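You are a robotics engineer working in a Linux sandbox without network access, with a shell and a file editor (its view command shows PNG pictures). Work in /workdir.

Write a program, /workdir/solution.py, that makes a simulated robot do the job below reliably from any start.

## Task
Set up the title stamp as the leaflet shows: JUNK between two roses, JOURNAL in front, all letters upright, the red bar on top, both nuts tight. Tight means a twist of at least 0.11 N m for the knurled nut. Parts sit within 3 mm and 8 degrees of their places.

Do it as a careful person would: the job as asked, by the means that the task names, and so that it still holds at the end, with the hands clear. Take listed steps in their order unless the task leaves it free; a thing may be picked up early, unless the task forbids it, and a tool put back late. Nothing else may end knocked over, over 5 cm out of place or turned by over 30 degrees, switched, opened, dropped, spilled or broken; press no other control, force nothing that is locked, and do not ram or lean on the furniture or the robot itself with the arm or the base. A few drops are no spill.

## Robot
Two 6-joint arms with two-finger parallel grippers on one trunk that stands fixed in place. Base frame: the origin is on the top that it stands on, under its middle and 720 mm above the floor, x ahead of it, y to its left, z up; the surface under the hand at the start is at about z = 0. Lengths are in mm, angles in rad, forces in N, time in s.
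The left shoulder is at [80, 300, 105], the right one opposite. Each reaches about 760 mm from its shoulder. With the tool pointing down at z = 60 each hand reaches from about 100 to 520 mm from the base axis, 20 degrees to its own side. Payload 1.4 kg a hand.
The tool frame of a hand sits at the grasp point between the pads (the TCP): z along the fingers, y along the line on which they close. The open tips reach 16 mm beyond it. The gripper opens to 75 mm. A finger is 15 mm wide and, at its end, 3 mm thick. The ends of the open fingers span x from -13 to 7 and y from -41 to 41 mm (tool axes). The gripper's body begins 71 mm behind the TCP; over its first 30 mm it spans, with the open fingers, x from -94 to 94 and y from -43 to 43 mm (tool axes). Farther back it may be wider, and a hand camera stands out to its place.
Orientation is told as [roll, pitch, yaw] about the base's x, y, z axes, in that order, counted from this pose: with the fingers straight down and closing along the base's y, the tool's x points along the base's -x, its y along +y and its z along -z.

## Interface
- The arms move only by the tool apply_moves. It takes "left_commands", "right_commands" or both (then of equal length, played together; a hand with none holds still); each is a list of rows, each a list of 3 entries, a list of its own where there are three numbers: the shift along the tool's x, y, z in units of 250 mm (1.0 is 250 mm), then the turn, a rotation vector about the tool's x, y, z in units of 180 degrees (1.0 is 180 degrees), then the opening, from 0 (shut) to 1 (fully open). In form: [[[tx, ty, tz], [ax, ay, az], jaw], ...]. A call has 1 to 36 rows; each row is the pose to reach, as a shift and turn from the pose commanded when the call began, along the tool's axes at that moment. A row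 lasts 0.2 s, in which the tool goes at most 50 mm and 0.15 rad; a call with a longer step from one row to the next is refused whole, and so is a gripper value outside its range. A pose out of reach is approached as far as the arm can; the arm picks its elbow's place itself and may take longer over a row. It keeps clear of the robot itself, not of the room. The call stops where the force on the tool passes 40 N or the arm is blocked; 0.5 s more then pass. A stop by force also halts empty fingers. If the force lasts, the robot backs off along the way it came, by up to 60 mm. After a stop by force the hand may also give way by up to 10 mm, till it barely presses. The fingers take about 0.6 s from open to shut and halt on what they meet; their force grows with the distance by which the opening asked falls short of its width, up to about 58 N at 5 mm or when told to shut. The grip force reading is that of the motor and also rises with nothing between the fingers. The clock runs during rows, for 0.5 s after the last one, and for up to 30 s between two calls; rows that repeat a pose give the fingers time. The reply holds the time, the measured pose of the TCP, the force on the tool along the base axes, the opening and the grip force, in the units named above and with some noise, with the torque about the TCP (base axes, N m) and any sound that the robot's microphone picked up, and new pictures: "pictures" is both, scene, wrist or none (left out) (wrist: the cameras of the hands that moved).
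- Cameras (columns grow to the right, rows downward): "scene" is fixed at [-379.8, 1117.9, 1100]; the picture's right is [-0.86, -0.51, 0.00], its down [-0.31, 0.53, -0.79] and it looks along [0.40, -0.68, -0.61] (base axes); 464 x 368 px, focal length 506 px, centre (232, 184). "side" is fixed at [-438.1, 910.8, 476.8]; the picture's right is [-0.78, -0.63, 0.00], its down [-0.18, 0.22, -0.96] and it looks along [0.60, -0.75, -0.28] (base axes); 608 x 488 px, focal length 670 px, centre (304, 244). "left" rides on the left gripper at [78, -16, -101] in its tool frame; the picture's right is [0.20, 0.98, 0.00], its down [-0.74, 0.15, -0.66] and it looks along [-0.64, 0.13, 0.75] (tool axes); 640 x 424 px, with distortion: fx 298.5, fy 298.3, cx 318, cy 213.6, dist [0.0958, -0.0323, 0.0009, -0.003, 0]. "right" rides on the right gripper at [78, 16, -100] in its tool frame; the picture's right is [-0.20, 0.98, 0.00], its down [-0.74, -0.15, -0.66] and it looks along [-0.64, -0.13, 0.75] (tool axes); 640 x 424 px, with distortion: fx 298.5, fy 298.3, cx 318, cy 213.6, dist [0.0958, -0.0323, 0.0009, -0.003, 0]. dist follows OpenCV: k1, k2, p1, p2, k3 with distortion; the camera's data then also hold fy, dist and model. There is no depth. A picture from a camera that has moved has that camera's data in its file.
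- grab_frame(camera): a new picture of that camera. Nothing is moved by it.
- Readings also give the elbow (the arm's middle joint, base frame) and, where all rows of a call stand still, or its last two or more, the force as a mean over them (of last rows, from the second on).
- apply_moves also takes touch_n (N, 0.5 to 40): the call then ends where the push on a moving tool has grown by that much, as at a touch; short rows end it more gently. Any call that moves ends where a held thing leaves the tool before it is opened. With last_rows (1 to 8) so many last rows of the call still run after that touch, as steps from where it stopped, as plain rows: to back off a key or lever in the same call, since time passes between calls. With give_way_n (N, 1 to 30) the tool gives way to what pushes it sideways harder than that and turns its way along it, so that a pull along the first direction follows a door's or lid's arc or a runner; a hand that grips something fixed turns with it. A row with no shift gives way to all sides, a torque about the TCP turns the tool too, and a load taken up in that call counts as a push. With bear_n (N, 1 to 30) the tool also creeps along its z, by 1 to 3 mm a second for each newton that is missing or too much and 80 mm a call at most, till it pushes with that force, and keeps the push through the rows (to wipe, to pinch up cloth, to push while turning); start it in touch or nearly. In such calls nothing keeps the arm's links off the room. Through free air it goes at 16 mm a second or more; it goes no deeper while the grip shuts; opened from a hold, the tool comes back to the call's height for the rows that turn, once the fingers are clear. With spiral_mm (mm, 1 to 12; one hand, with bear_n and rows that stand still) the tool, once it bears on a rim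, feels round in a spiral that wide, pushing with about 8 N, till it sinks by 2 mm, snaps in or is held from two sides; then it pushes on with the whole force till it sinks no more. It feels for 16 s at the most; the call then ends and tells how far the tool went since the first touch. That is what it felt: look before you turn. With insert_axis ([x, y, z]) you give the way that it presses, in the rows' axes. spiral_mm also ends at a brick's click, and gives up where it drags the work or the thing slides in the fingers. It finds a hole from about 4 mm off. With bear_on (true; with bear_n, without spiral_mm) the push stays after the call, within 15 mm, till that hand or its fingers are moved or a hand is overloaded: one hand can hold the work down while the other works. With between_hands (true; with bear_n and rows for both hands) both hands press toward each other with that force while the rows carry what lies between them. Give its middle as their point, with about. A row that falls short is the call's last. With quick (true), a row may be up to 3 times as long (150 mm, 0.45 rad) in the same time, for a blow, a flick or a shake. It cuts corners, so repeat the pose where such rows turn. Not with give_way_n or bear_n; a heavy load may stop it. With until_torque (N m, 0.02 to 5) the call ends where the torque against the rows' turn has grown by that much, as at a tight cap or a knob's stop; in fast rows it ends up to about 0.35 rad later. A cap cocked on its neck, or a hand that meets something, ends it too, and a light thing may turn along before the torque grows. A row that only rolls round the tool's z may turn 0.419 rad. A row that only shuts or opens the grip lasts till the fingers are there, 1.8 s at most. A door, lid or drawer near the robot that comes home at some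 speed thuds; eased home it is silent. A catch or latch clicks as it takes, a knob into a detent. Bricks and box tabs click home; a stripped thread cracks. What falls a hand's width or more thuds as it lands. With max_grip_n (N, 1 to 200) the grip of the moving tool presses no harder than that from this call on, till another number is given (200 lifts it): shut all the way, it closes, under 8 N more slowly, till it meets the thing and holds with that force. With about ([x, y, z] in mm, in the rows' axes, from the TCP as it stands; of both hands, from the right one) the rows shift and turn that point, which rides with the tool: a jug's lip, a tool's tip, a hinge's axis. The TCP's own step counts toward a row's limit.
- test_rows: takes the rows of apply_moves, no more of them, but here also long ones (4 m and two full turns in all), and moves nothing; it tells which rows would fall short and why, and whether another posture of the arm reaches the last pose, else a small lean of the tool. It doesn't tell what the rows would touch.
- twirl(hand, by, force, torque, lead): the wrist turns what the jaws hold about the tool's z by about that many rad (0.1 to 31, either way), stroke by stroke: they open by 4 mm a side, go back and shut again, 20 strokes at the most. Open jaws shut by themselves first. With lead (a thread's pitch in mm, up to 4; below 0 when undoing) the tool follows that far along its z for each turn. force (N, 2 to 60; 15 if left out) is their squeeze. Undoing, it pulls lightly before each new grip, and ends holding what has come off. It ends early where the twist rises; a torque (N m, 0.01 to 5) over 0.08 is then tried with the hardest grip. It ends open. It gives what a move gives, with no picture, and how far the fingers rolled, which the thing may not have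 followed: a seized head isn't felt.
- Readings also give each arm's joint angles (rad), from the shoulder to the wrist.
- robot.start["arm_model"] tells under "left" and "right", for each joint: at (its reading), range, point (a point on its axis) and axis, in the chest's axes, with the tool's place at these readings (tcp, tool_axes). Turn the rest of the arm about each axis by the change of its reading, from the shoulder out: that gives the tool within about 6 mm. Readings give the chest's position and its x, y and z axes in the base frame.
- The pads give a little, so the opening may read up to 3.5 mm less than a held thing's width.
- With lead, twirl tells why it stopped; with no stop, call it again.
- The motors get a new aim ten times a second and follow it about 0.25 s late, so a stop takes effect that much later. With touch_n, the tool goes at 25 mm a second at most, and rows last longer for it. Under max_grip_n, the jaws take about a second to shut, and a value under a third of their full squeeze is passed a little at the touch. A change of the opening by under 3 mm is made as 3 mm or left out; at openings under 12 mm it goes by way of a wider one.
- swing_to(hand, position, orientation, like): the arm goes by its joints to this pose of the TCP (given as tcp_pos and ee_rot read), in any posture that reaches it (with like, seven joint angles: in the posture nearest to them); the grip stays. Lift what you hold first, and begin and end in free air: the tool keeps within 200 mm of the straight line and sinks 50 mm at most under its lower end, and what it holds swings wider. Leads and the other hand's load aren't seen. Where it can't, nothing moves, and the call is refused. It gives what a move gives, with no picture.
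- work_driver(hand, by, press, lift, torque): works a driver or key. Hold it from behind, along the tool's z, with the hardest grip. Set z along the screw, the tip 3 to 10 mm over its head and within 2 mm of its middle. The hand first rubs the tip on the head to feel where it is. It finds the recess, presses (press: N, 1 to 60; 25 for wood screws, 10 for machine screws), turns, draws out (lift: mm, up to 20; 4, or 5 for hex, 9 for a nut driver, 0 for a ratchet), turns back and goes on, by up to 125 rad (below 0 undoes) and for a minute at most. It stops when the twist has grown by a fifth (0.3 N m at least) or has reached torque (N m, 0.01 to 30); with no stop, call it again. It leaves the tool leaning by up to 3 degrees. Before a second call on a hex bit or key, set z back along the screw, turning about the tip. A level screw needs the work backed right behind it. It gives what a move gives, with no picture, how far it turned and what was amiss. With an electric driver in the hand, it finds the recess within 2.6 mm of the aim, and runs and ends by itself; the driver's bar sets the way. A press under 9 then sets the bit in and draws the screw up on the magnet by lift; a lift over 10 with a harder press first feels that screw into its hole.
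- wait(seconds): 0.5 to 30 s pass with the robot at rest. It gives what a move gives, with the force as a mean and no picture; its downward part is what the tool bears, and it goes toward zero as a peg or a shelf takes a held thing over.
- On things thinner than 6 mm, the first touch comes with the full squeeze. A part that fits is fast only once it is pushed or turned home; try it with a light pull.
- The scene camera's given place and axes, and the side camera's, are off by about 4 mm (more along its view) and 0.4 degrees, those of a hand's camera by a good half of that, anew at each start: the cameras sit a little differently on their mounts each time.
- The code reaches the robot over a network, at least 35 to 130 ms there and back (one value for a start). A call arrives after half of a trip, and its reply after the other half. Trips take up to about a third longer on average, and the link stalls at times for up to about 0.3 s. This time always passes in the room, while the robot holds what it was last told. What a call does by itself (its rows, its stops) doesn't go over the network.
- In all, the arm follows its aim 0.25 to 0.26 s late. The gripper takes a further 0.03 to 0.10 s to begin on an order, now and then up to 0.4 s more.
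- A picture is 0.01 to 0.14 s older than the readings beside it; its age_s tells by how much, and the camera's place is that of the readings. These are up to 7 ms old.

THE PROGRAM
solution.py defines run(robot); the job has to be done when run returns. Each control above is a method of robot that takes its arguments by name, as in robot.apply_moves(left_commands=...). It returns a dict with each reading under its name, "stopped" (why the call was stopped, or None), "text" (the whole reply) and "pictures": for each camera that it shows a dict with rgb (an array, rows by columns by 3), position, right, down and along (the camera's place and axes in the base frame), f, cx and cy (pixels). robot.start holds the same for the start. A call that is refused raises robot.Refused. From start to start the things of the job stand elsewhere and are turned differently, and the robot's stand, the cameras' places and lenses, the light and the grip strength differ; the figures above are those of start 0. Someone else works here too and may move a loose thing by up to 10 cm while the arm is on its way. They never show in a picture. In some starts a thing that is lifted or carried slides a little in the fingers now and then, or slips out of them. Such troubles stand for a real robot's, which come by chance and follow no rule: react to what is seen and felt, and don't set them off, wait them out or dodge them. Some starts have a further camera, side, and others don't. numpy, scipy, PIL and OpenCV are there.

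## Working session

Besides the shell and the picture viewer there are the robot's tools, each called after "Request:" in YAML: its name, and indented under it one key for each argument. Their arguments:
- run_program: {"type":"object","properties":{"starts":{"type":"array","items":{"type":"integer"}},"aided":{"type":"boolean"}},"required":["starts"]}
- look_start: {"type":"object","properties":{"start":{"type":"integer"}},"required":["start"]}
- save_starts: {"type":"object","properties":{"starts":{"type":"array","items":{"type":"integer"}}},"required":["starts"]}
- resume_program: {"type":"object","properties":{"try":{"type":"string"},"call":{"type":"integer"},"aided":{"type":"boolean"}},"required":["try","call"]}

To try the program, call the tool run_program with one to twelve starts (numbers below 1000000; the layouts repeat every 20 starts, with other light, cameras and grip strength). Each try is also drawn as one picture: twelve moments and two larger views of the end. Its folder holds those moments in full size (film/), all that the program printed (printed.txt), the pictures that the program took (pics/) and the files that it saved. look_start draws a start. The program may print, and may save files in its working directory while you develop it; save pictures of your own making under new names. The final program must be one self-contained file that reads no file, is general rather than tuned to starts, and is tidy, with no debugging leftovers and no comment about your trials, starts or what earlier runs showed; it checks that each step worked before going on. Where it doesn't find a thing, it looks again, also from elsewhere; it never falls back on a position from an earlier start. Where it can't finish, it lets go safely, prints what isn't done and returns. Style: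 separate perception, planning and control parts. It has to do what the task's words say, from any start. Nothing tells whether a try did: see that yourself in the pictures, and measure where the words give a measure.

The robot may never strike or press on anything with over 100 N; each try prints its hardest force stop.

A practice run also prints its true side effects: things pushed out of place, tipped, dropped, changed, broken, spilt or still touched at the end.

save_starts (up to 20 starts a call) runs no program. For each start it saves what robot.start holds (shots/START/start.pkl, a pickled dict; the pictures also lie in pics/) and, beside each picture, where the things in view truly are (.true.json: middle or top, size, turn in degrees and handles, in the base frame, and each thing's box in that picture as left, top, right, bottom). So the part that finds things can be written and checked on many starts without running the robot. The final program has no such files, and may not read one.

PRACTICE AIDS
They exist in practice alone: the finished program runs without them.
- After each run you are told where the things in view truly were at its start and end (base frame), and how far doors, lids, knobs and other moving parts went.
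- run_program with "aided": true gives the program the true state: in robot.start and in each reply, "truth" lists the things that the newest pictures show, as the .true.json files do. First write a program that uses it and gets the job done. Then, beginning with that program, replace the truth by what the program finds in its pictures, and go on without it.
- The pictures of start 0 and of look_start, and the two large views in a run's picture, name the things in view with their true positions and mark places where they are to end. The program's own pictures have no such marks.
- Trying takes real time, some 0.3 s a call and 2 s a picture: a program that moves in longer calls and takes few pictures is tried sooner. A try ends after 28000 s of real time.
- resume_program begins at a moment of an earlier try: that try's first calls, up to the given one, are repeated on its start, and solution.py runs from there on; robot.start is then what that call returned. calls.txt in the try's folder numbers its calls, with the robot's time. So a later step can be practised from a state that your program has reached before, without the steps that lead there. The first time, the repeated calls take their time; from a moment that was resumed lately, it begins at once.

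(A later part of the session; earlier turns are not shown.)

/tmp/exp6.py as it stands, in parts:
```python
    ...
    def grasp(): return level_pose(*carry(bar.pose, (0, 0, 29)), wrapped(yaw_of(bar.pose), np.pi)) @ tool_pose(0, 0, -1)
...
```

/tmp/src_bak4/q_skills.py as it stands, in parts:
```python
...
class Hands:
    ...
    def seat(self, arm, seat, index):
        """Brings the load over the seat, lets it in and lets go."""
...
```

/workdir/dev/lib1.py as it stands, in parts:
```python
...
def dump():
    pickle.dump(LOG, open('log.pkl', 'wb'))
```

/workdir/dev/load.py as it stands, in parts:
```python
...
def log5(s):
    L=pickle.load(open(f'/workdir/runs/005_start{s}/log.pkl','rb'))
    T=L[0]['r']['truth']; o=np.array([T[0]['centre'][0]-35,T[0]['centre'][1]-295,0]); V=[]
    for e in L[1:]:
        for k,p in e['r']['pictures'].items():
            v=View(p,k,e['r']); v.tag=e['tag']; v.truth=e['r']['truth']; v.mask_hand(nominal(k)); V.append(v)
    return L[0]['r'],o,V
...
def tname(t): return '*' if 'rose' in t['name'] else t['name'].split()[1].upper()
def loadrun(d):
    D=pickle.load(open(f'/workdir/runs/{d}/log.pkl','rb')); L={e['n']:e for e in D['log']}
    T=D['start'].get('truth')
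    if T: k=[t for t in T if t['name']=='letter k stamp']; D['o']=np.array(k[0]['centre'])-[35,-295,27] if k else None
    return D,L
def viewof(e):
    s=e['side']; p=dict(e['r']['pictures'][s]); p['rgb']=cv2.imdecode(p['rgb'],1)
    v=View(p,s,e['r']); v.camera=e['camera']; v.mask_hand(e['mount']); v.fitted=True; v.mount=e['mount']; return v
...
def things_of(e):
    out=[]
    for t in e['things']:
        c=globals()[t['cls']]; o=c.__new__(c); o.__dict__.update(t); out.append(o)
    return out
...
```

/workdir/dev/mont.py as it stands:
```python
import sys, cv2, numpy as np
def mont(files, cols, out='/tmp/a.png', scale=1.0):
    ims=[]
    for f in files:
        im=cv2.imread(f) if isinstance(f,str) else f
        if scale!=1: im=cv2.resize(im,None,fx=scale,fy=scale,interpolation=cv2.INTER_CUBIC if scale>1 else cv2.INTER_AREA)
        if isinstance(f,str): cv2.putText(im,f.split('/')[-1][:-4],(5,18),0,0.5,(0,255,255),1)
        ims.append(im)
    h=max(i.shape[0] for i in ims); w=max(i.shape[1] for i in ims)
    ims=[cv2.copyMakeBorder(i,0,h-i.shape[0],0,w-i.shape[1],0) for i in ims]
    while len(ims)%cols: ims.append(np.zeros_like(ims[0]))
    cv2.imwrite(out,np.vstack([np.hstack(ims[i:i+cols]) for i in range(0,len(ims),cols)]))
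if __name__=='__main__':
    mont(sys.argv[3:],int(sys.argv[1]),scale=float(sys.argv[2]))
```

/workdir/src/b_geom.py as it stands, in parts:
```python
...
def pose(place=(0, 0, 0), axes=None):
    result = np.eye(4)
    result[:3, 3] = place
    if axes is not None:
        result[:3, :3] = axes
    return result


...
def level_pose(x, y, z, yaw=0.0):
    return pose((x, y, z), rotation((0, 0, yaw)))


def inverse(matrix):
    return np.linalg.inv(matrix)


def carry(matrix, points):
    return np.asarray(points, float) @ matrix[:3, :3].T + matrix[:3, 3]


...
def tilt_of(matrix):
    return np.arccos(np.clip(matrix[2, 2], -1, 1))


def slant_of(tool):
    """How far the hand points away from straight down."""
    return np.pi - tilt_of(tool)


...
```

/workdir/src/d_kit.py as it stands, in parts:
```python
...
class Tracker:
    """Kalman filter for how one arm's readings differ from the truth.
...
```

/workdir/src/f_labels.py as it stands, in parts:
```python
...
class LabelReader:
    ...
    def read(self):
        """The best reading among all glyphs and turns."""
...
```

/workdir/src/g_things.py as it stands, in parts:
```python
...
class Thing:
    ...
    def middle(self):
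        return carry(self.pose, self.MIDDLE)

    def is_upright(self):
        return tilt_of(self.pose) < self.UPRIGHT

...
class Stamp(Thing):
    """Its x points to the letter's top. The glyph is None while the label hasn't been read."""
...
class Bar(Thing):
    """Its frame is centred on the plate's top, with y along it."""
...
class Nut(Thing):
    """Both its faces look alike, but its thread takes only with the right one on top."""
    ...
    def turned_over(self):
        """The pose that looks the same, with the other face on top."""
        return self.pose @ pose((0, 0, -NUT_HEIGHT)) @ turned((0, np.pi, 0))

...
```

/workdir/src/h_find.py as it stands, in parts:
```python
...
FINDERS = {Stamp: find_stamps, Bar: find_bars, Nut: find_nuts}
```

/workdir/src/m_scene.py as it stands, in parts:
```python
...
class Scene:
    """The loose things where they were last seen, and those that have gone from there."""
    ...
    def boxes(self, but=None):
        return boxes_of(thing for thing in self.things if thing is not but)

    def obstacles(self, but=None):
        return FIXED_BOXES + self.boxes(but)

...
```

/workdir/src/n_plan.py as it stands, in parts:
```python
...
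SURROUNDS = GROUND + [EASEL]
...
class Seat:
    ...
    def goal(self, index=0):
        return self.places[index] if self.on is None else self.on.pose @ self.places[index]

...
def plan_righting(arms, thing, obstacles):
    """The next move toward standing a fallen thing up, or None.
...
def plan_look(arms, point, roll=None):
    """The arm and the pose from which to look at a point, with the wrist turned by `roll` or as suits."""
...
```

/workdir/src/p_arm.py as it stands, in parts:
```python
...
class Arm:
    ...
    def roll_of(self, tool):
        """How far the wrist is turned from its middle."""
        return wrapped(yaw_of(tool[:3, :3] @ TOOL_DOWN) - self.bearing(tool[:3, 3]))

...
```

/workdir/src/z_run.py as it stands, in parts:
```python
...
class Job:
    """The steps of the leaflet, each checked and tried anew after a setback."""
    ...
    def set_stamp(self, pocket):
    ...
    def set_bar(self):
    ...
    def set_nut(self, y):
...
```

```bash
        thing, arm.load = arm.load, None
        arm.move(opening=arm.span + HANDLING[type(thing)].slack, hold=2)
        arm.move(raised(arm.tool, 28), fine=True, look=True, step=15)

    def transfer(self, plan):
        self.take(plan.arm, plan.thing, plan.grasp)
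        if plan.seat.depth:
            self.insert(plan.arm, plan.seat, plan.index)
        else:
            self.set_down(plan.arm, plan.seat)
        plan.thing.pose = plan.seat.goal(plan.index)
        self.let_go(plan.arm)

    def stand_by(self):
        """After a setback: sets down what is held, and brings the hand up."""
        arm = self.busy
        if arm is None or not arm.locked:
            return
        if arm.load is None:
            arm.move(opening=min(max(arm.width() + 8, arm.opening), FULL_OPENING), hold=2)
            arm.move(eased(arm, raised(arm.tool, max(0, 100 - arm.tool[2, 3]))), look=True, step=20)
            return
        thing, seat = arm.load, plan_set_down(arm, SURROUNDS + self.scene.obstacles(but=arm.load))
        with contextlib.suppress(Setback):
            if seat:
                self.set_down(arm, seat)
                thing.pose = seat.goal()
        if arm.load:
            self.let_go(arm)
            self.scene.forget(thing)

    def tighten(self, nut, stud_y):
        """Runs a nut that sits on its stud down, stroke by stroke, and tightens it."""
        arm = min(self.arms, key=lambda arm: plan_distance(arm.base(), (0, stud_y)))
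        opening = 2 * NUT_R + HANDLING[Nut].slack

        def tool_at(height):
            x, y, z = nut.pose[:3, 3]
            return tool_pose(x, y, z + 8 + height, arm.bearing((x, y)) + self.STROKE / 2)

        def measure():
            self.scene.holder.locate(arm.view, self.scene.boxes())
            nut.pose = level_pose(*carry(self.scene.holder.pose, (0, stud_y, 0))[:2], nut.pose[2, 3])
            if not nut.locate_on_stud(arm.view, 0.8):
                raise Setback("the nut isn't seen on its stud")

        def take_hold(force):
            for _ in range(4):
                measure()
                if (np.abs(twist_to(arm.tool, tool_at(0))[:3]) < 1.2).all():
                    break
                arm.move(tool_at(0), fine=True, look=True, touch_n=10)
            arm.move(opening=0, max_grip_n=force)
            if not arm.holds(2 * NUT_R):
                raise Setback("the hand missed the nut")

        def turn_back():
            arm.move(opening=opening)
            arm.roll(arm.roll_of(arm.tool) - self.STROKE / 2, look=True)

        self.travel(arm, tool_at(18), opening=opening)
        for count in range(self.MOST_STROKES):
            take_hold(self.RUN_GRIP)
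            if count < 2 and nut.pose[2, 3] > NUT_DOWN_Z + 4:
                stopped = arm.roll(self.STROKE, step=0.3, bear_n=3)
            else:
                stopped = arm.roll(self.STROKE, until_torque=self.RUN_TORQUE)
            nut.pose[2, 3] = max(NUT_DOWN_Z, nut.pose[2, 3] - LEAD * self.STROKE / (2 * np.pi))
            turn_back()
            if stopped and nut.pose[2, 3] < NUT_DOWN_Z + 2.5:
                take_hold(self.FINAL_GRIP)
                stopped = arm.roll(0.6, step=0.02, until_torque=self.FINAL_TORQUE)
                turn_back()
                if stopped:
                    arm.move(raised(arm.tool, 28), fine=True, look=True)
                    return
        raise Setback("the nut doesn't get tight")


E
cat > src/z_run.py <<'E'
# ======================================================================================
# The job
# ======================================================================================

class Job:
    """The steps of the leaflet, each checked and tried anew after a setback."""
    SURVEY = [(5, -270), (5, -170), (105, -130), (105, 0), (105, 130), (5, 170), (5, 270)]
    SEARCH = list(itertools.product((-100, -25, 50, 125), range(-315, 316, 90)))
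    ALL_ROUND = (-1.1, 0.0, 1.1)
    TRIES = 7

    def __init__(self, robot):
        self.scene = Scene()
        self.hands = Hands(robot, self.scene)
        self.pockets = [Pocket(*pocket, self.scene.holder) for pocket in POCKETS]
        self.tight = set()

    # ---- Finding things and standing them up ----

    def survey(self):
        self.hands.find_bearings()
        for point in self.SURVEY:
            for view in self.hands.look_at(point):
                self.scene.take_in(view)

    def search(self, kind, start, is_found):
        """Looks all round one point after another, from `start` outward, till is_found() says so."""
        points = [start] + sorted(self.SEARCH, key=lambda point: plan_distance(point, start))
        while points and not is_found():
            point = points.pop(0)
            views = self.hands.look_at(point, self.ALL_ROUND)
            for thing in FINDERS[kind](views, self.scene.boxes()) if len(views) > 1 else []:
                if thing.is_upright() or plan_distance(thing.middle(), point) < 35:
                    self.scene.add(thing)
                else:
                    points.insert(0, thing.middle())

    def find_missing(self):
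        while self.scene.missing:
            thing = self.scene.missing[0]
            self.search(type(thing), thing.middle(), lambda: thing not in self.scene.missing)
            if thing in self.scene.missing:
                self.scene.missing.remove(thing)

    def restore(self):
        """Finds what has gone missing, and stands up what has fallen as far as it can be got at."""
        for _ in range(6):
            self.find_missing()
            plans = (plan_righting(self.hands.arms, thing, SURROUNDS + self.scene.obstacles(but=thing))
                     for thing in self.scene.things if not thing.is_upright())
            plan = next(filter(None, plans), None)
            if plan is None:
                return
            self.hands.transfer(plan)
            self.scene.forget(plan.thing)
        self.find_missing()

    def bring(self, kind, suits, seats):
        """Takes a thing that suits to the first of the seats; returns the last transfer."""
        def candidates():
            return [thing for thing in self.scene.all_of(kind) if thing.is_upright() and suits(thing)]

        def fallen():
            return [thing for thing in self.scene.all_of(kind) if not thing.is_upright()]

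        self.search(kind, (50, 0), lambda: candidates() or fallen())
        things = candidates()
        if not things:
            raise Setback("it lies where the hand can't get at it" if fallen() else "it wasn't found")
        for _ in range(3):
            plan = plan_next(self.hands.arms, self.scene, things, seats)
            if plan is None:
                break
            self.hands.transfer(plan)
            if plan.seat is seats[0]:
                return plan
            things = [plan.thing]
        raise Setback("no grasp was found for it")

    # ---- The steps ----

    def is_filled(self, pocket):
        return any(map(pocket.is_filled_by, self.scene.all_of(Stamp)))

    def check_stamp(self, stamp, view):
        if not self.scene.locate(stamp, view):
            self.scene.forget(stamp)

    def set_stamp(self, pocket):
        def is_free(stamp):
            return stamp.glyph == pocket.glyph and not any(other.is_filled_by(stamp) for other in self.pockets)

        if self.is_filled(pocket):
            return
        squatter = self.scene.near(Stamp, pocket.goal()[:3, 3], 16)
        if squatter and squatter.is_upright() and not is_free(squatter):
            plan = plan_relay(self.hands.arms, squatter, None, SURROUNDS + self.scene.obstacles(but=squatter))
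            if plan is None:
                raise Setback(f"the {squatter} is in the way")
            self.hands.transfer(plan)
        later = [other for other in self.pockets if other.glyph == pocket.glyph and not self.is_filled(other)]
        plan = self.bring(Stamp, is_free, [pocket] + [other for other in later if other is not pocket])
        self.check_stamp(plan.thing, plan.arm.view)
        if not self.is_filled(pocket):
            raise Setback(f"the {plan.thing} doesn't sit right")

    def check_rows(self):
        """Looks at the stamps in the holder once more."""
        for y in (35, -35):
            for view in self.hands.look_at((0, y)):
                self.scene.holder.locate(view, self.scene.boxes())
                for stamp in self.scene.all_of(Stamp):
                    if abs(stamp.middle()[1] - y) <= 37 and view.sees(carry(stamp.pose, 1.2 * LABEL_GRID)).all():
                        self.check_stamp(stamp, view)

    def set_bar(self):
        seat = bar_seat(self.scene.holder)

        def is_seated():
            bar = self.scene.near(Bar, (0, 0), 10)
            if bar and not any([self.scene.locate(bar, view) for view in self.hands.look_at((-10, 0))]):
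                self.scene.forget(bar)
                raise Setback("the bar isn't seen on the studs")
            return bar and seat.holds(bar, 2.2, np.radians(2.5))

        if not is_seated():
            self.bring(Bar, lambda bar: True, [seat])
            if not is_seated():
                raise Setback("the bar doesn't sit on both studs")

    def set_nut(self, y):
        def is_loose(nut):
            return all(plan_distance(nut.middle(), (0, stud_y)) > 5 for stud_y in (STUD_Y, -STUD_Y))

        nut = self.scene.near(Nut, (0, y), 5)
        if nut is None:
            others = [nut_seat(self.scene.holder, -y)] * (-y not in self.tight)
            plan = self.bring(Nut, is_loose, [nut_seat(self.scene.holder, y)] + others)
            nut = plan.thing
            if not nut.locate_on_stud(plan.arm.view, 3.5):
                self.scene.forget(nut)
                raise Setback("the nut isn't seen on its stud")
            if nut.pose[2, 3] < (NUT_STARTED_Z + NUT_DOWN_Z) / 2:
                nut.pose = level_pose(*nut.pose[:2, 3], NUT_DOWN_Z)
                nut.pose = nut.turned_over()
        if not nut.is_upright():
            raise Setback("the nut is upside down and slides over the thread")
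        self.hands.tighten(nut, y)
        self.tight.add(y)

    def persist(self, step, *arguments):
        """Does a step; returns None, or what kept it from working."""
        for _ in range(self.TRIES):
            try:
                self.restore()
                return step(*arguments)
            except Setback as setback:
                reason = str(setback)
                self.hands.stand_by()
        return reason

    def set_stamps(self):
        """Fills the back row, then the front row; returns what is still amiss."""
        reasons = {}
        for _ in range(3):
            for pocket in self.pockets:
                reasons[pocket] = self.persist(self.set_stamp, pocket)
            self.persist(self.check_rows)
            if all(map(self.is_filled, self.pockets)):
                break
        return [f"{Stamp(None, pocket.glyph)} ({reasons[pocket] or 'it does not sit right'})"
                for pocket in self.pockets if not self.is_filled(pocket)]

    def do(self):
        """Does the job; returns what isn't done."""
        self.survey()
        amiss = self.set_stamps()
        if amiss:
            return amiss + ["the bar", "the nuts"]
        reason = self.persist(self.set_bar)
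        if reason:
            return [f"the bar ({reason})", "the nuts"]
        reasons = {side: self.persist(self.set_nut, sign * STUD_Y) for side, sign in SIDES.items()}
        return [f"the {side} nut ({reason})" for side, reason in reasons.items() if reason]


def run(robot):
    job = Job(robot)
    try:
        undone = job.do()
    except (Setback, robot.Refused) as trouble:
        undone = [f"the rest of the job ({trouble})"]
        with contextlib.suppress(robot.Refused):
            job.hands.stand_by()
    with contextlib.suppress(robot.Refused):
        job.hands.use(None)
    print("Not done: " + "; ".join(undone) if undone else "The title stamp is set up.")
E
sed -i 's/^import copy$/import contextlib\nimport copy/' src/a_head.py
python3 - <<'E'
p='/workdir/dev/dbg.py'; s=open(p).read()
s=s.replace("'letter ' + thing.glyph.lower() if isinstance(thing, Stamp) else str(thing))","'letter ' + thing.glyph.lower() if getattr(thing, 'glyph', None) else str(thing))")
s=s.replace("lean {np.degrees(tilt_of(p.grasp)):.0f}","tilt {np.degrees(tilt_of(p.thing.pose)):.0f}>{np.degrees(tilt_of(p.seat.goal(p.index))):.0f} slant {np.degrees(slant_of(p.thing.pose @ p.grasp.pose)):.0f}>{np.degrees(slant_of(p.seat.goal(p.index) @ p.grasp.pose)):.0f} w{p.grasp.width:.0f}+{p.grasp.room}")
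s=s.replace("_run = run\n","""_add = Scene.add
def _logged_add(self, t):
    was = len(self.missing); _add(self, t)
    if was or len(LOG) > 14: dbg(f'NOTE found {t} at {t.middle()} tilt {np.degrees(tilt_of(t.pose)):.0f} missing {was}>{len(self.missing)}', _truth_of(t, LOG[-1]['r']))
Scene.add = _logged_add
_run = run
""")
open(p,'w').write(s)
p='/workdir/dev/load.py'; s=open(p).read()
s=s.replace("'letter '+thing.glyph.lower() if isinstance(thing,Stamp) else str(thing))","'letter '+thing.glyph.lower() if getattr(thing,'glyph',None) else str(thing))")
open(p,'w').write(s)
E
dev/build.sh; cat /tmp/t16.py
```

```text
2408 solution.py
# offline planning test on all holder places
exec(open('/workdir/dev/load.py').read())
exec(open('/workdir/src/z_run.py').read())
class R: pass
for s in map(int,sys.argv[1:]):
    st=pickle.load(open(f'/workdir/shots/{s}/start.pkl','rb')); r=R(); r.start=st
    import json
    T=log5(s)[0]['truth']; o=log5(s)[1]
    job=Job(r)
    for a in job.hands.arms: a.tracker=Tracker(a.kinematics,pose(o)); a.tool=inverse(pose(o))@a.tool
    for t in T:
        c=np.array(t['centre'])-o; yaw=np.radians(t['yaw']+90)
        if 'stamp' in t['name']: job.scene.things.append(Stamp(tname(t),level_pose(c[0],c[1],48,yaw)))
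        elif 'bar' in t['name']: job.scene.things.append(Bar(level_pose(c[0],c[1],c[2]-12,yaw)))
        elif 'nut' in t['name']: job.scene.things.append(Nut(level_pose(c[0],c[1],17,0)))
    print('layout',s,o)
    def transfer(p):
        global t0
        pick=p.thing.pose@p.grasp; put=p.seat.goal(p.index)@p.grasp
        h=HANDLING[type(p.thing)]; p.arm.tool=raised(pick,h.lift); p.arm.load=p.thing; p.arm.grip=inverse(p.grasp); p.arm.opening=14; p.arm.width=lambda:14
        way=plan_route(p.arm,raised(put,p.seat.height()),job.scene.obstacles(but=p.thing)); p.arm.load=None
        print(' ',p.thing,p.arm.side,p.thing.pose[:2,3],'->',p.seat.goal(p.index)[:2,3],'yaw %.0f %.0f lean %.0f cost %.1f'%(np.degrees(yaw_of(pick[:3,:3]@TOOL_DOWN)),np.degrees(yaw_of(put[:3,:3]@TOOL_DOWN)),np.degrees(tilt_of(pick)),p.cost),'x %.1f'%inverse(p.grasp)[0,3],[round(w[2,3]) for w in way],'%.1fs'%(time.time()-t0)); t0=time.time()
        p.thing.pose=p.seat.goal(p.index)
    job.hands.transfer=transfer; job.scene.locate=lambda *a:True; job.hands.tighten=lambda *a:None
    t0=time.time()
    for p in job.pockets: job.set_stamp(p)
    job.set_bar(); job.set_nut(82); job.set_nut(-82)
```

```bash
cd /workdir; wc -l src/* | tail -15; cat > /tmp/e1.py <<'E'
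# offline planning test: normal job
exec(open('/workdir/dev/load.py').read())
exec(open('/workdir/src/z_run.py').read())
class R:
    n=0
    def test_rows(s,**k): R.n+=1; return {'text':'every row is in reach'}
def make(st,o):
    r=R(); r.start=st; job=Job(r)
    for a in job.hands.arms: a.tracker=Tracker(a.kinematics,pose(o)); a.tool=inverse(pose(o))@a.tool
    return job
if __name__=='__main__':
  for s in map(int,sys.argv[1:]):
    st=pickle.load(open(f'/workdir/shots/{s}/start.pkl','rb')); T=log5(s)[0]['truth']; o=log5(s)[1]; job=make(st,o)
    for t in T:
        c=np.array(t['centre'])-o; yaw=np.radians(t['yaw']+90)
        if 'stamp' in t['name']: job.scene.things.append(Stamp(level_pose(c[0],c[1],48,yaw),tname(t)))
        elif 'bar' in t['name']: job.scene.things.append(Bar(level_pose(c[0],c[1],c[2]-12,yaw)))
        elif 'nut' in t['name']: job.scene.things.append(Nut(level_pose(c[0],c[1],17,0)))
    out=[]; t0=time.time(); R.n=0
    def transfer(p):
        pick=p.thing.pose@p.grasp.pose; put=p.seat.goal(p.index)@p.grasp.pose
        out.append(f"{str(p.thing)[-1] if 'rose' not in str(p.thing) else '*'}{'' if p.seat.depth else '~'}{p.arm.side[0]}{np.degrees(p.arm.roll_of(pick)):.0f}/{np.degrees(slant_of(pick)):.0f}:{p.cost:.0f}")
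        p.thing.pose=p.seat.goal(p.index)
    job.hands.transfer=transfer; job.scene.locate=lambda *a:True; job.hands.tighten=lambda *a:None; job.hands.look_at=lambda *a:[0]; Nut.locate_on_stud=lambda *a:True
    for p in job.pockets: job.set_stamp(p)
    job.set_bar(); job.set_nut(82); job.set_nut(-82)
    looks=[(p,r) for p in Job.SURVEY+Job.SEARCH for r in (None,)+Job.ALL_ROUND if plan_look(job.hands.arms,p,r) is None]
    print('layout',s,o,f'{time.time()-t0:.0f}s tests {R.n}',*out,'no look:',looks)
E
export OMP_NUM_THREADS=1; python3 /tmp/e1.py 0 12 3 6 2>&1 | tail -12 | cut -c1-420
```

```text
    53 src/a_head.py
   179 src/b_geom.py
   251 src/c_edges.py
   186 src/d_kit.py
    21 src/e_hand.py
   170 src/f_labels.py
   252 src/g_things.py
   209 src/h_find.py
    48 src/m_scene.py
   336 src/n_plan.py
   173 src/p_arm.py
   258 src/q_skills.py
   197 src/z_run.py
  2333 total
layout 0 [275.  30.   0.] 5s tests 54 *l-6/0:1 Jr68/8:3 U~r80/0:7 Ul64/0:2 Nl22/0:1 Kr83/0:3 *r-36/0:2 Jl-8/0:1 Ol-83/0:2 U~l-64/0:7 Ul-26/0:1 Rr54/0:3 Nl6/0:1 Al-57/0:1 Lr63/0:2 rl40/0:2 tl-10/0:1 tr1/0:2 no look: []
layout 12 [225.  30.   0.] 4s tests 116 *l-7/0:1 Jr60/0:3 U~r-61/0:9 Ul73/0:2 Nl7/0:1 Kr81/0:3 *r47/0:2 Jl-101/0:2 Ol-81/0:1 U~l-58/0:6 Ul-18/0:1 Rr48/0:2 Nl29/0:6 Al-49/0:1 Lr57/0:2 rl45/0:2 tl-7/0:1 tr-3/0:1 no look: []
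layout 3 [275. -70.   0.] 4s tests 53 *l17/0:1 Jr96/0:3 Ur-57/8:4 Nl43/8:4 Kr106/0:4 *r-11/0:2 Jl-70/0:1 Ol-57/0:1 U~r-72/0:7 Ur-64/0:2 Rr72/0:2 Nl27/8:4 Ar27/8:3 Lr83/0:2 rr-35/0:2 tl4/0:2 tr-13/0:1 no look: []
layout 6 [ 275. -120.    0.] 5s tests 51 *l27/8:3 Jr110/0:4 Ur-53/0:3 Nl36/16:8 Kr116/0:5 *r5/0:2 Jl34/0:2 Ol-48/8:4 U~r-60/0:7 Ur-65/0:2 Rr83/0:2 Nr117/0:6 Ar31/0:2 Lr95/0:3 rr-29/0:1 tr13/0:3 tr-4/0:1 no look: []
```

```bash
cd /workdir; cat > /tmp/e2.py <<'E'
# offline planning test: righting the recorded drops
src=open('/tmp/e1.py').read(); exec(src[:src.index("if __name__")])
import os
cases=pickle.load(open('/tmp/drops.pkl','rb'))
if not os.path.exists('/tmp/found.pkl'):
    F={}
    for i,c in enumerate(cases):
        if c['tilt']<8: continue
        V=[viewof(e) for e in c['E']][:3]; sc=Scene(); sc.things=things_of(c['E'][0])
        kind=Bar if 'bar' in c['name'] else Nut if 'nut' in c['name'] else Stamp
        res=[t for t in FINDERS[kind](V,sc.boxes()) if np.linalg.norm((carry(t.pose,(0,0,12)) if kind is Bar else t.middle())-c['c'])<6]
        if res: F[i]=(kind.__name__,res[0].pose)
    pickle.dump(F,open('/tmp/found.pkl','wb'))
F=pickle.load(open('/tmp/found.pkl','rb')); starts={}
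for i,(kind,P) in F.items():
    if len(sys.argv)>1 and str(i) not in sys.argv[1:]: continue
    c=cases[i]
    if c['s'] not in starts: D,L=loadrun(f"016_start{c['s']}"); starts[c['s']]=D['start'],D['o']
    job=make(*starts[c['s']]); job.scene.things=things_of(c['E'][0]); t=globals()[kind](P); job.scene.things.append(t)
    if c['tilt']>170 and kind=='Nut': t.pose=t.turned_over()
    s=f"{i} {kind[0]} {t.middle().round().astype(int)} t{np.degrees(tilt_of(t.pose)):.0f}"; t0=time.time()
    for k in range(4):
        if t.is_upright() or k and tilt_of(t.pose)<np.radians(50 if kind=='Bar' else 20): break
        p=plan_righting(job.hands.arms,t,SURROUNDS+job.scene.obstacles(but=t))
        if p is None: s+=' NONE'; break
        g=p.grasp; s+=f" |{p.arm.side[0]} w{g.width:.0f}+{g.room} {np.degrees(slant_of(t.pose@g.pose)):.0f}>{np.degrees(slant_of(p.seat.goal()@g.pose)):.0f} c{p.cost:.0f}"
        t.pose=p.seat.goal(); s+=f" t{np.degrees(tilt_of(t.pose)):.0f}@{t.middle()[0]:.0f},{t.middle()[1]:.0f}"
    print(s,f'{time.time()-t0:.0f}s',flush=True)
E
export OMP_NUM_THREADS=1; timeout 560 python3 /tmp/e2.py 2>&1 | tail -45 | cut -c1-150
```

```text
0 S [ 22 -28  29] t90 |l w14+12 36>45 c24 t9@115,270 1s
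2 S [-25 262  22] t89 |l w14+12 41>45 c23 t3@115,270 0s
4 S [ -41 -114   13] t90 |r w14+12 36>45 c22 t9@115,-270 0s
8 S [46 20 25] t123 |r w14+12 15>30 c12 t90@115,-270 |r w14+12 0>0 c4 t90@115,-270 |r w14+12 36>45 c21 t9@115,-270 10s
10 S [  8 235  13] t91 |l w14+5 11>12 c17 t90@115,270 |l w14+12 36>45 c21 t9@115,270 8s
11 S [-42 193  21] t114 |l w14+12 6>18 c6 t90@115,270 |l w14+12 36>45 c31 t9@115,270 2s
14 N [  53 -122   16] t28 |r w24+12 5>12 c7 t12@115,-270 0s
15 S [31 -6 29] t90 |l w14+12 42>45 c25 t3@115,270 1s
16 S [  24 -172   22] t88 |r w42+12 2>0 c6 t90@115,-270 |r w14+12 42>45 c23 t3@115,-270 2s
18 S [  4 213  24] t88 |l w14+12 46>18 c15 t90@115,270 |l w14+12 36>45 c35 t9@115,270 3s
19 S [  70 -317   13] t91 |r w14+12 37>45 c27 t9@115,-270 1s
20 S [ 31 -10  29] t90 |l w14+12 42>45 c25 t3@115,270 1s
21 S [-49 176  13] t90 |l w42+12 30>30 c21 t90@115,270 |l w14+12 36>45 c35 t9@115,270 4s
23 S [  9 143  13] t90 |l w42+12 6>6 c6 t90@115,270 |l w14+12 42>45 c23 t3@115,270 2s
26 S [  26 -171   22] t89 |r w42+12 7>6 c8 t90@115,-270 |r w14+12 42>45 c24 t3@115,-270 2s
29 S [-16 -12  29] t88 |r w14+12 34>45 c22 t9@115,-270 1s
31 B [87 -2 18] t101 |r w22+12 11>42 c13 t48@115,-270 0s
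33 N [ 114 -159   12] t180 |r w24+12 36>45 c24 t99@115,-270 |r w24+12 3>6 c3 t90@115,-270 |r w24+5 41>42 c36 t18@115,-270 3s
34 S [ -34 -117   13] t89 |r w14+12 41>45 c26 t3@115,-270 0s
36 S [-32 305  22] t89 |l w14+12 35>45 c32 t9@115,270 1s
37 S [-70  27  13] t90 |l w14+12 36>45 c25 t9@115,270 1s
38 S [-26 186  21] t92 |l w14+12 38>45 c25 t9@115,270 0s
39 S [-28  72  28] t89 |l w14+12 41>45 c22 t3@115,270 0s
40 S [   3 -158   13] t90 |r w14+5 36>45 c41 t9@115,-270 1s
44 S [ -34 -114   13] t89 |r w14+12 35>45 c37 t9@115,-270 1s
45 S [-43 177  21] t64 |l w14+12 16>45 c13 t3@115,270 1s
46 S [  6 126  15] t89 |l w14+12 32>6 c19 t90@115,270 |r w14+12 36>45 c28 t9@115,-270 6s
47 S [-73 150  13] t87 |l w14+12 33>45 c21 t9@115,270 0s
50 S [-13  38  29] t90 |r w14+12 36>45 c26 t9@115,-270 1s
54 S [24 11 29] t91 |l w14+12 37>45 c34 t9@115,270 1s
56 S [ 39 315  20] t111 |l w14+12 15>6 c8 t90@115,270 |l w14+12 42>45 c23 t3@115,270 3s
58 S [  1 162  12] t90 |l w42+12 16>18 c10 t90@115,270 |l w14+12 42>45 c23 t3@115,270 2s
60 B [ 69 -10  35] t14 0s
63 S [-75 237  13] t90 |l w14+12 42>42 c39 t6@115,270 1s
64 S [  8 203  22] t91 |l w14+12 1>0 c4 t90@115,270 |l w14+12 36>45 c21 t9@115,270 8s
```

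```bash
cd /workdir; ls; wc -l src/*.py; cat dev/build.sh; cat src/a_head.py src/b_geom.py
```

```text
dev
exp
pics
runs
shots
solution.py
src
start0
    53 src/a_head.py
   179 src/b_geom.py
   251 src/c_edges.py
   186 src/d_kit.py
    21 src/e_hand.py
   170 src/f_labels.py
   252 src/g_things.py
   209 src/h_find.py
    48 src/m_scene.py
   336 src/n_plan.py
   173 src/p_arm.py
   258 src/q_skills.py
   197 src/z_run.py
  2333 total
#!/bin/bash
# usage: build.sh [final] [extra file]
cd /workdir
if [ "$1" = final ]; then cat src/[a-z]_*.py > solution.py; else cat src/[a-y]_*.py ${1:-src/z_run.py} dev/dbg.py > solution.py; fi
python3 -c "import ast;ast.parse(open('solution.py').read())" && wc -l solution.py
"""Sets up the title stamp: thirteen stamps, the pressure bar and two knurled nuts.

The motors' readings are too rough for this work, so every wrist picture is fitted to a drawing
of the kit. That gives the hand's true pose in the kit frame, whose origin lies under the
holder's middle, with x away from the robot, y along the rows to the left and z up.
Lengths are in mm, angles in rad, and poses are 4 x 4 matrices.
"""
import contextlib
import copy
import functools
import itertools

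import cv2
import numpy as np
from scipy import ndimage
from scipy.spatial.transform import Rotation

# ======================================================================================
# The kit and the hand
# ======================================================================================

MAT_Z = 6.0
MAT_X, MAT_Y = (-95.0, 165.0), (-390.0, 390.0)
GRID_X, GRID_Y = np.arange(-84.9, 160, 20), np.arange(-379.9, 381, 20)
HOLDER_HALF, HOLDER_Z, HOLDER_PLAY = (38.0, 95.0), 22.0, 1.8
POCKET_HALF, PITCH, ROW_X = 8.4, 19.0, 21.0
STUD_Y, SHOULDER_R, SHOULDER_Z, THREAD_R, STUD_Z = 82.0, 6.5, 48.0, 3.0, 64.5
RACK_HALF, RACK_Z = (14.0, 90.0), 15.0
RACKS = [(x, y) for x in (-25.0, 35.0) for y in (220.0, -220.0)]
STAMP_HALF, STAMP_LENGTH, RUBBER_HALF, RUBBER_THICK = 7.0, 42.0, 6.3, 2.5
LABEL_Z = MAT_Z + STAMP_LENGTH
BAR_HALF, BAR_THICK, BAR_HOLE_R, BAR_RESTING_Z = (17.0, 95.0), 5.0, 3.4, 19.0
KNOB_R, NECK_R, KNOB_Z = 11.0, 7.0, (14.0, 29.0)        # heights above the bar's top
NUT_R, NUT_HOLE_R, NUT_HEIGHT = 12.0, 3.1, 11.0
PILOT, LEAD = 5.0, 1.0      # how far a nut slides onto its stud before the thread takes; the thread's pitch
BAR_SEATED_Z = SHOULDER_Z + BAR_THICK
NUT_STARTED_Z, NUT_DOWN_Z = STUD_Z - PILOT + NUT_HEIGHT, BAR_SEATED_Z + NUT_HEIGHT
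# The cleats round the holder and the bar's stands: middle, half sizes and top.
BLOCKS = ([(x, y, (4, 15), 17) for x in (43, -43) for y in (73, -73)] + [(0, y, (20, 4), 17) for y in (100, -100)]
          + [(110, y, (14, 4), 14) for y in (50, -50)])

EASEL_X, EASEL_LEAN = 180.0, 0.33       # the leaflet stands behind this, leaning back

BACK_ROW, FRONT_ROW = "*JUNK*", "JOURNAL"      # from the left; * is a rose
POCKETS = [(glyph, x, ((len(row) - 1) / 2 - i) * PITCH)
           for row, x in ((BACK_ROW, ROW_X), (FRONT_ROW, -ROW_X)) for i, glyph in enumerate(row)]

SIDES = {"left": 1, "right": -1}
FULL_OPENING = 75.0
# A finger in the tool frame: its side toward the camera, and at each z its far side and thickness.
FINGER_NEAR = 6.5
FINGER = [(16.0, -5.0, 3.0), (10.0, -10.0, 4.0), (-12.0, -30.0, 7.8), (-48.0, -63.0, 23.0), (-62.0, -75.0, 30.0)]

# ======================================================================================
# Geometry
# ======================================================================================

TOOL_DOWN = np.diag([-1.0, 1.0, -1.0])


def rotation(vector):
    return cv2.Rodrigues(np.array(vector, float))[0]


def turn_of(matrix):
    return Rotation.from_matrix(matrix[:3, :3]).as_rotvec()


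def pose(place=(0, 0, 0), axes=None):
    result = np.eye(4)
    result[:3, 3] = place
    if axes is not None:
        result[:3, :3] = axes
    return result


def turned(vector):
    return pose(axes=rotation(vector))


def level_pose(x, y, z, yaw=0.0):
    return pose((x, y, z), rotation((0, 0, yaw)))


def inverse(matrix):
    return np.linalg.inv(matrix)


def carry(matrix, points):
    return np.asarray(points, float) @ matrix[:3, :3].T + matrix[:3, 3]


def nudged(matrix, twist):
    """The pose shifted by twist[:3] and turned about its own origin by twist[3:] (outer axes)."""
    return pose(matrix[:3, 3] + twist[:3], rotation(twist[3:]) @ matrix[:3, :3])


def raised(matrix, height):
    return pose((0, 0, height)) @ matrix


def tool_pose(x, y, z, yaw=0.0, lean=0.0):
    """The hand pointing down, its camera looking along `yaw`, with the fingertips leant that way."""
    return pose((x, y, z), rotation((0, 0, yaw)) @ rotation((0, -lean, 0)) @ TOOL_DOWN)


def twist_to(start, goal):
    return np.r_[goal[:3, 3] - start[:3, 3], turn_of(goal[:3, :3] @ start[:3, :3].T)]


def yaw_of(matrix):
    return np.arctan2(matrix[1, 0] - matrix[0, 1], matrix[0, 0] + matrix[1, 1])


def tilt_of(matrix):
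    return np.arccos(np.clip(matrix[2, 2], -1, 1))


def slant_of(tool):
    """How far the hand points away from straight down."""
    return np.pi - tilt_of(tool)


def aligning(direction, goal):
    """The least turn that brings one direction onto another."""
    axis = np.cross(direction, goal)
    return axis * np.arctan2(np.linalg.norm(axis), np.dot(direction, goal)) / (np.linalg.norm(axis) + 1e-12)


def plan_distance(point, other):
    """The distance between two points as seen from above."""
    return np.linalg.norm(np.subtract(point[:2], other[:2]))


def wrapped(angle, period=2 * np.pi):
    return (angle + period / 2) % period - period / 2


def nearest_approach(point, direction, other_point, other_direction):
    """How far along each of two lines they come nearest, in their directions' lengths, and the gap there."""
    directions = np.c_[direction, -np.asarray(other_direction)]
    steps = np.linalg.lstsq(directions, other_point - point, rcond=None)[0]
    return steps, np.linalg.norm(point + directions @ steps - other_point)


def spread(shift, turn_degrees):
    """Covariance of a twist from its standard deviations."""
    return np.diag(np.r_[np.ones(3) * shift, np.radians(np.ones(3) * turn_degrees)] ** 2)


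class Box:
    """A solid block: the pose of its middle and its half sizes."""

    def __init__(self, middle, half):
        self.middle, self.half = middle, np.array(half, float)
        reach = np.abs(middle[:3, :3]) @ self.half
        self.low, self.high = middle[:3, 3] - reach, middle[:3, 3] + reach
        self.top = self.high[2]

    @classmethod
    def standing(cls, x, y, half, top, bottom=0.0):
        return cls(pose((x, y, (top + bottom) / 2)), (*half, (top - bottom) / 2))

    def hides(self, eye, points):
        """Which of the points lie behind the block as seen from the eye."""
        local = inverse(self.middle)
        start = carry(local, eye)
        rays = carry(local, points) - start + 1e-9
        one, other = (-self.half - start) / rays, (self.half - start) / rays
        enter, leave = np.minimum(one, other).max(-1), np.maximum(one, other).min(-1)
        return (enter < leave) & (leave > 0) & ((1 - enter) * np.linalg.norm(rays, axis=-1) > 1.0)

    def distance(self, points):
        """How far the points lie outside the block; negative inside."""
        beyond = np.abs(carry(inverse(self.middle), points)) - self.half
        return np.linalg.norm(np.maximum(beyond, 0), axis=-1) + np.minimum(beyond.max(-1), 0)

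    def points(self, spacing=6.0):
        """A grid of points that fills the block."""
        steps = [np.linspace(-half, half, int(2 * half / spacing) + 2) for half in self.half]
        return carry(self.middle, list(itertools.product(*steps)))


class Kinematics:
    """Forward and inverse kinematics of one arm, from the model that the robot gives."""

    def __init__(self, start, side):
        model = start["arm_model"][side]
        self.joints = [i for i, axis in enumerate(model["axis"]) if np.linalg.norm(axis) > 0.5]
        chest = pose(start["chest position"], np.transpose(start["chest axes"]))
        self.rest = np.array(model["at"])[self.joints]
        self.limits = np.array(model["range"])[self.joints]
        self.points = carry(chest, np.array(model["point"])[self.joints])
        axes = np.array(model["axis"])[self.joints] @ chest[:3, :3].T
        self.axes = axes / np.linalg.norm(axes, axis=1, keepdims=True)
        tool_axes = Rotation.from_matrix(np.transpose(model["tool_axes"])).as_matrix()
        self.tool = chest @ pose(model["tcp"], tool_axes)

    def chain(self, angles):
        """The tool's pose, and each joint's axis and a point on it."""
        link, axes, points = np.eye(4), [], []
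        for axis, point, angle in zip(self.axes, self.points, angles - self.rest):
            axes.append(link[:3, :3] @ axis)
            points.append(carry(link, point))
            turn = rotation(axis * angle)
            link = link @ pose(point - turn @ point, turn)
        return link @ self.tool, np.array(axes), np.array(points)

    def forward(self, angles):
        return self.chain(angles)[0]

    def solve(self, goal):
        """Joint angles for a pose, whatever their limits; None if the arm is too short."""
        bearing = np.arctan2(*(goal[:2, 3] - self.points[0, :2])[::-1])
        angles = self.rest.copy()
        angles[0] = bearing * self.axes[0, 2]
        angles[5] = wrapped(yaw_of(goal[:3, :3] @ TOOL_DOWN) - bearing) * np.sign(self.axes[5, 2])
        weight = np.array([1, 1, 1, 200, 200, 200.0])
        for _ in range(25):
            tool, axes, points = self.chain(angles)
            error = twist_to(tool, goal) * weight
            if np.linalg.norm(error) < 0.02:
                return angles
            jacobian = np.c_[np.cross(axes, tool[:3, 3] - points), axes].T * weight[:, None]
            step = np.linalg.solve(jacobian.T @ jacobian + np.eye(6), jacobian.T @ error)
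            angles = angles + step * min(1.0, 0.4 / np.abs(step).max())
        return None

    def margin(self, angles):
        return min((angles - self.limits[:, 0]).min(), (self.limits[:, 1] - angles).min())
```

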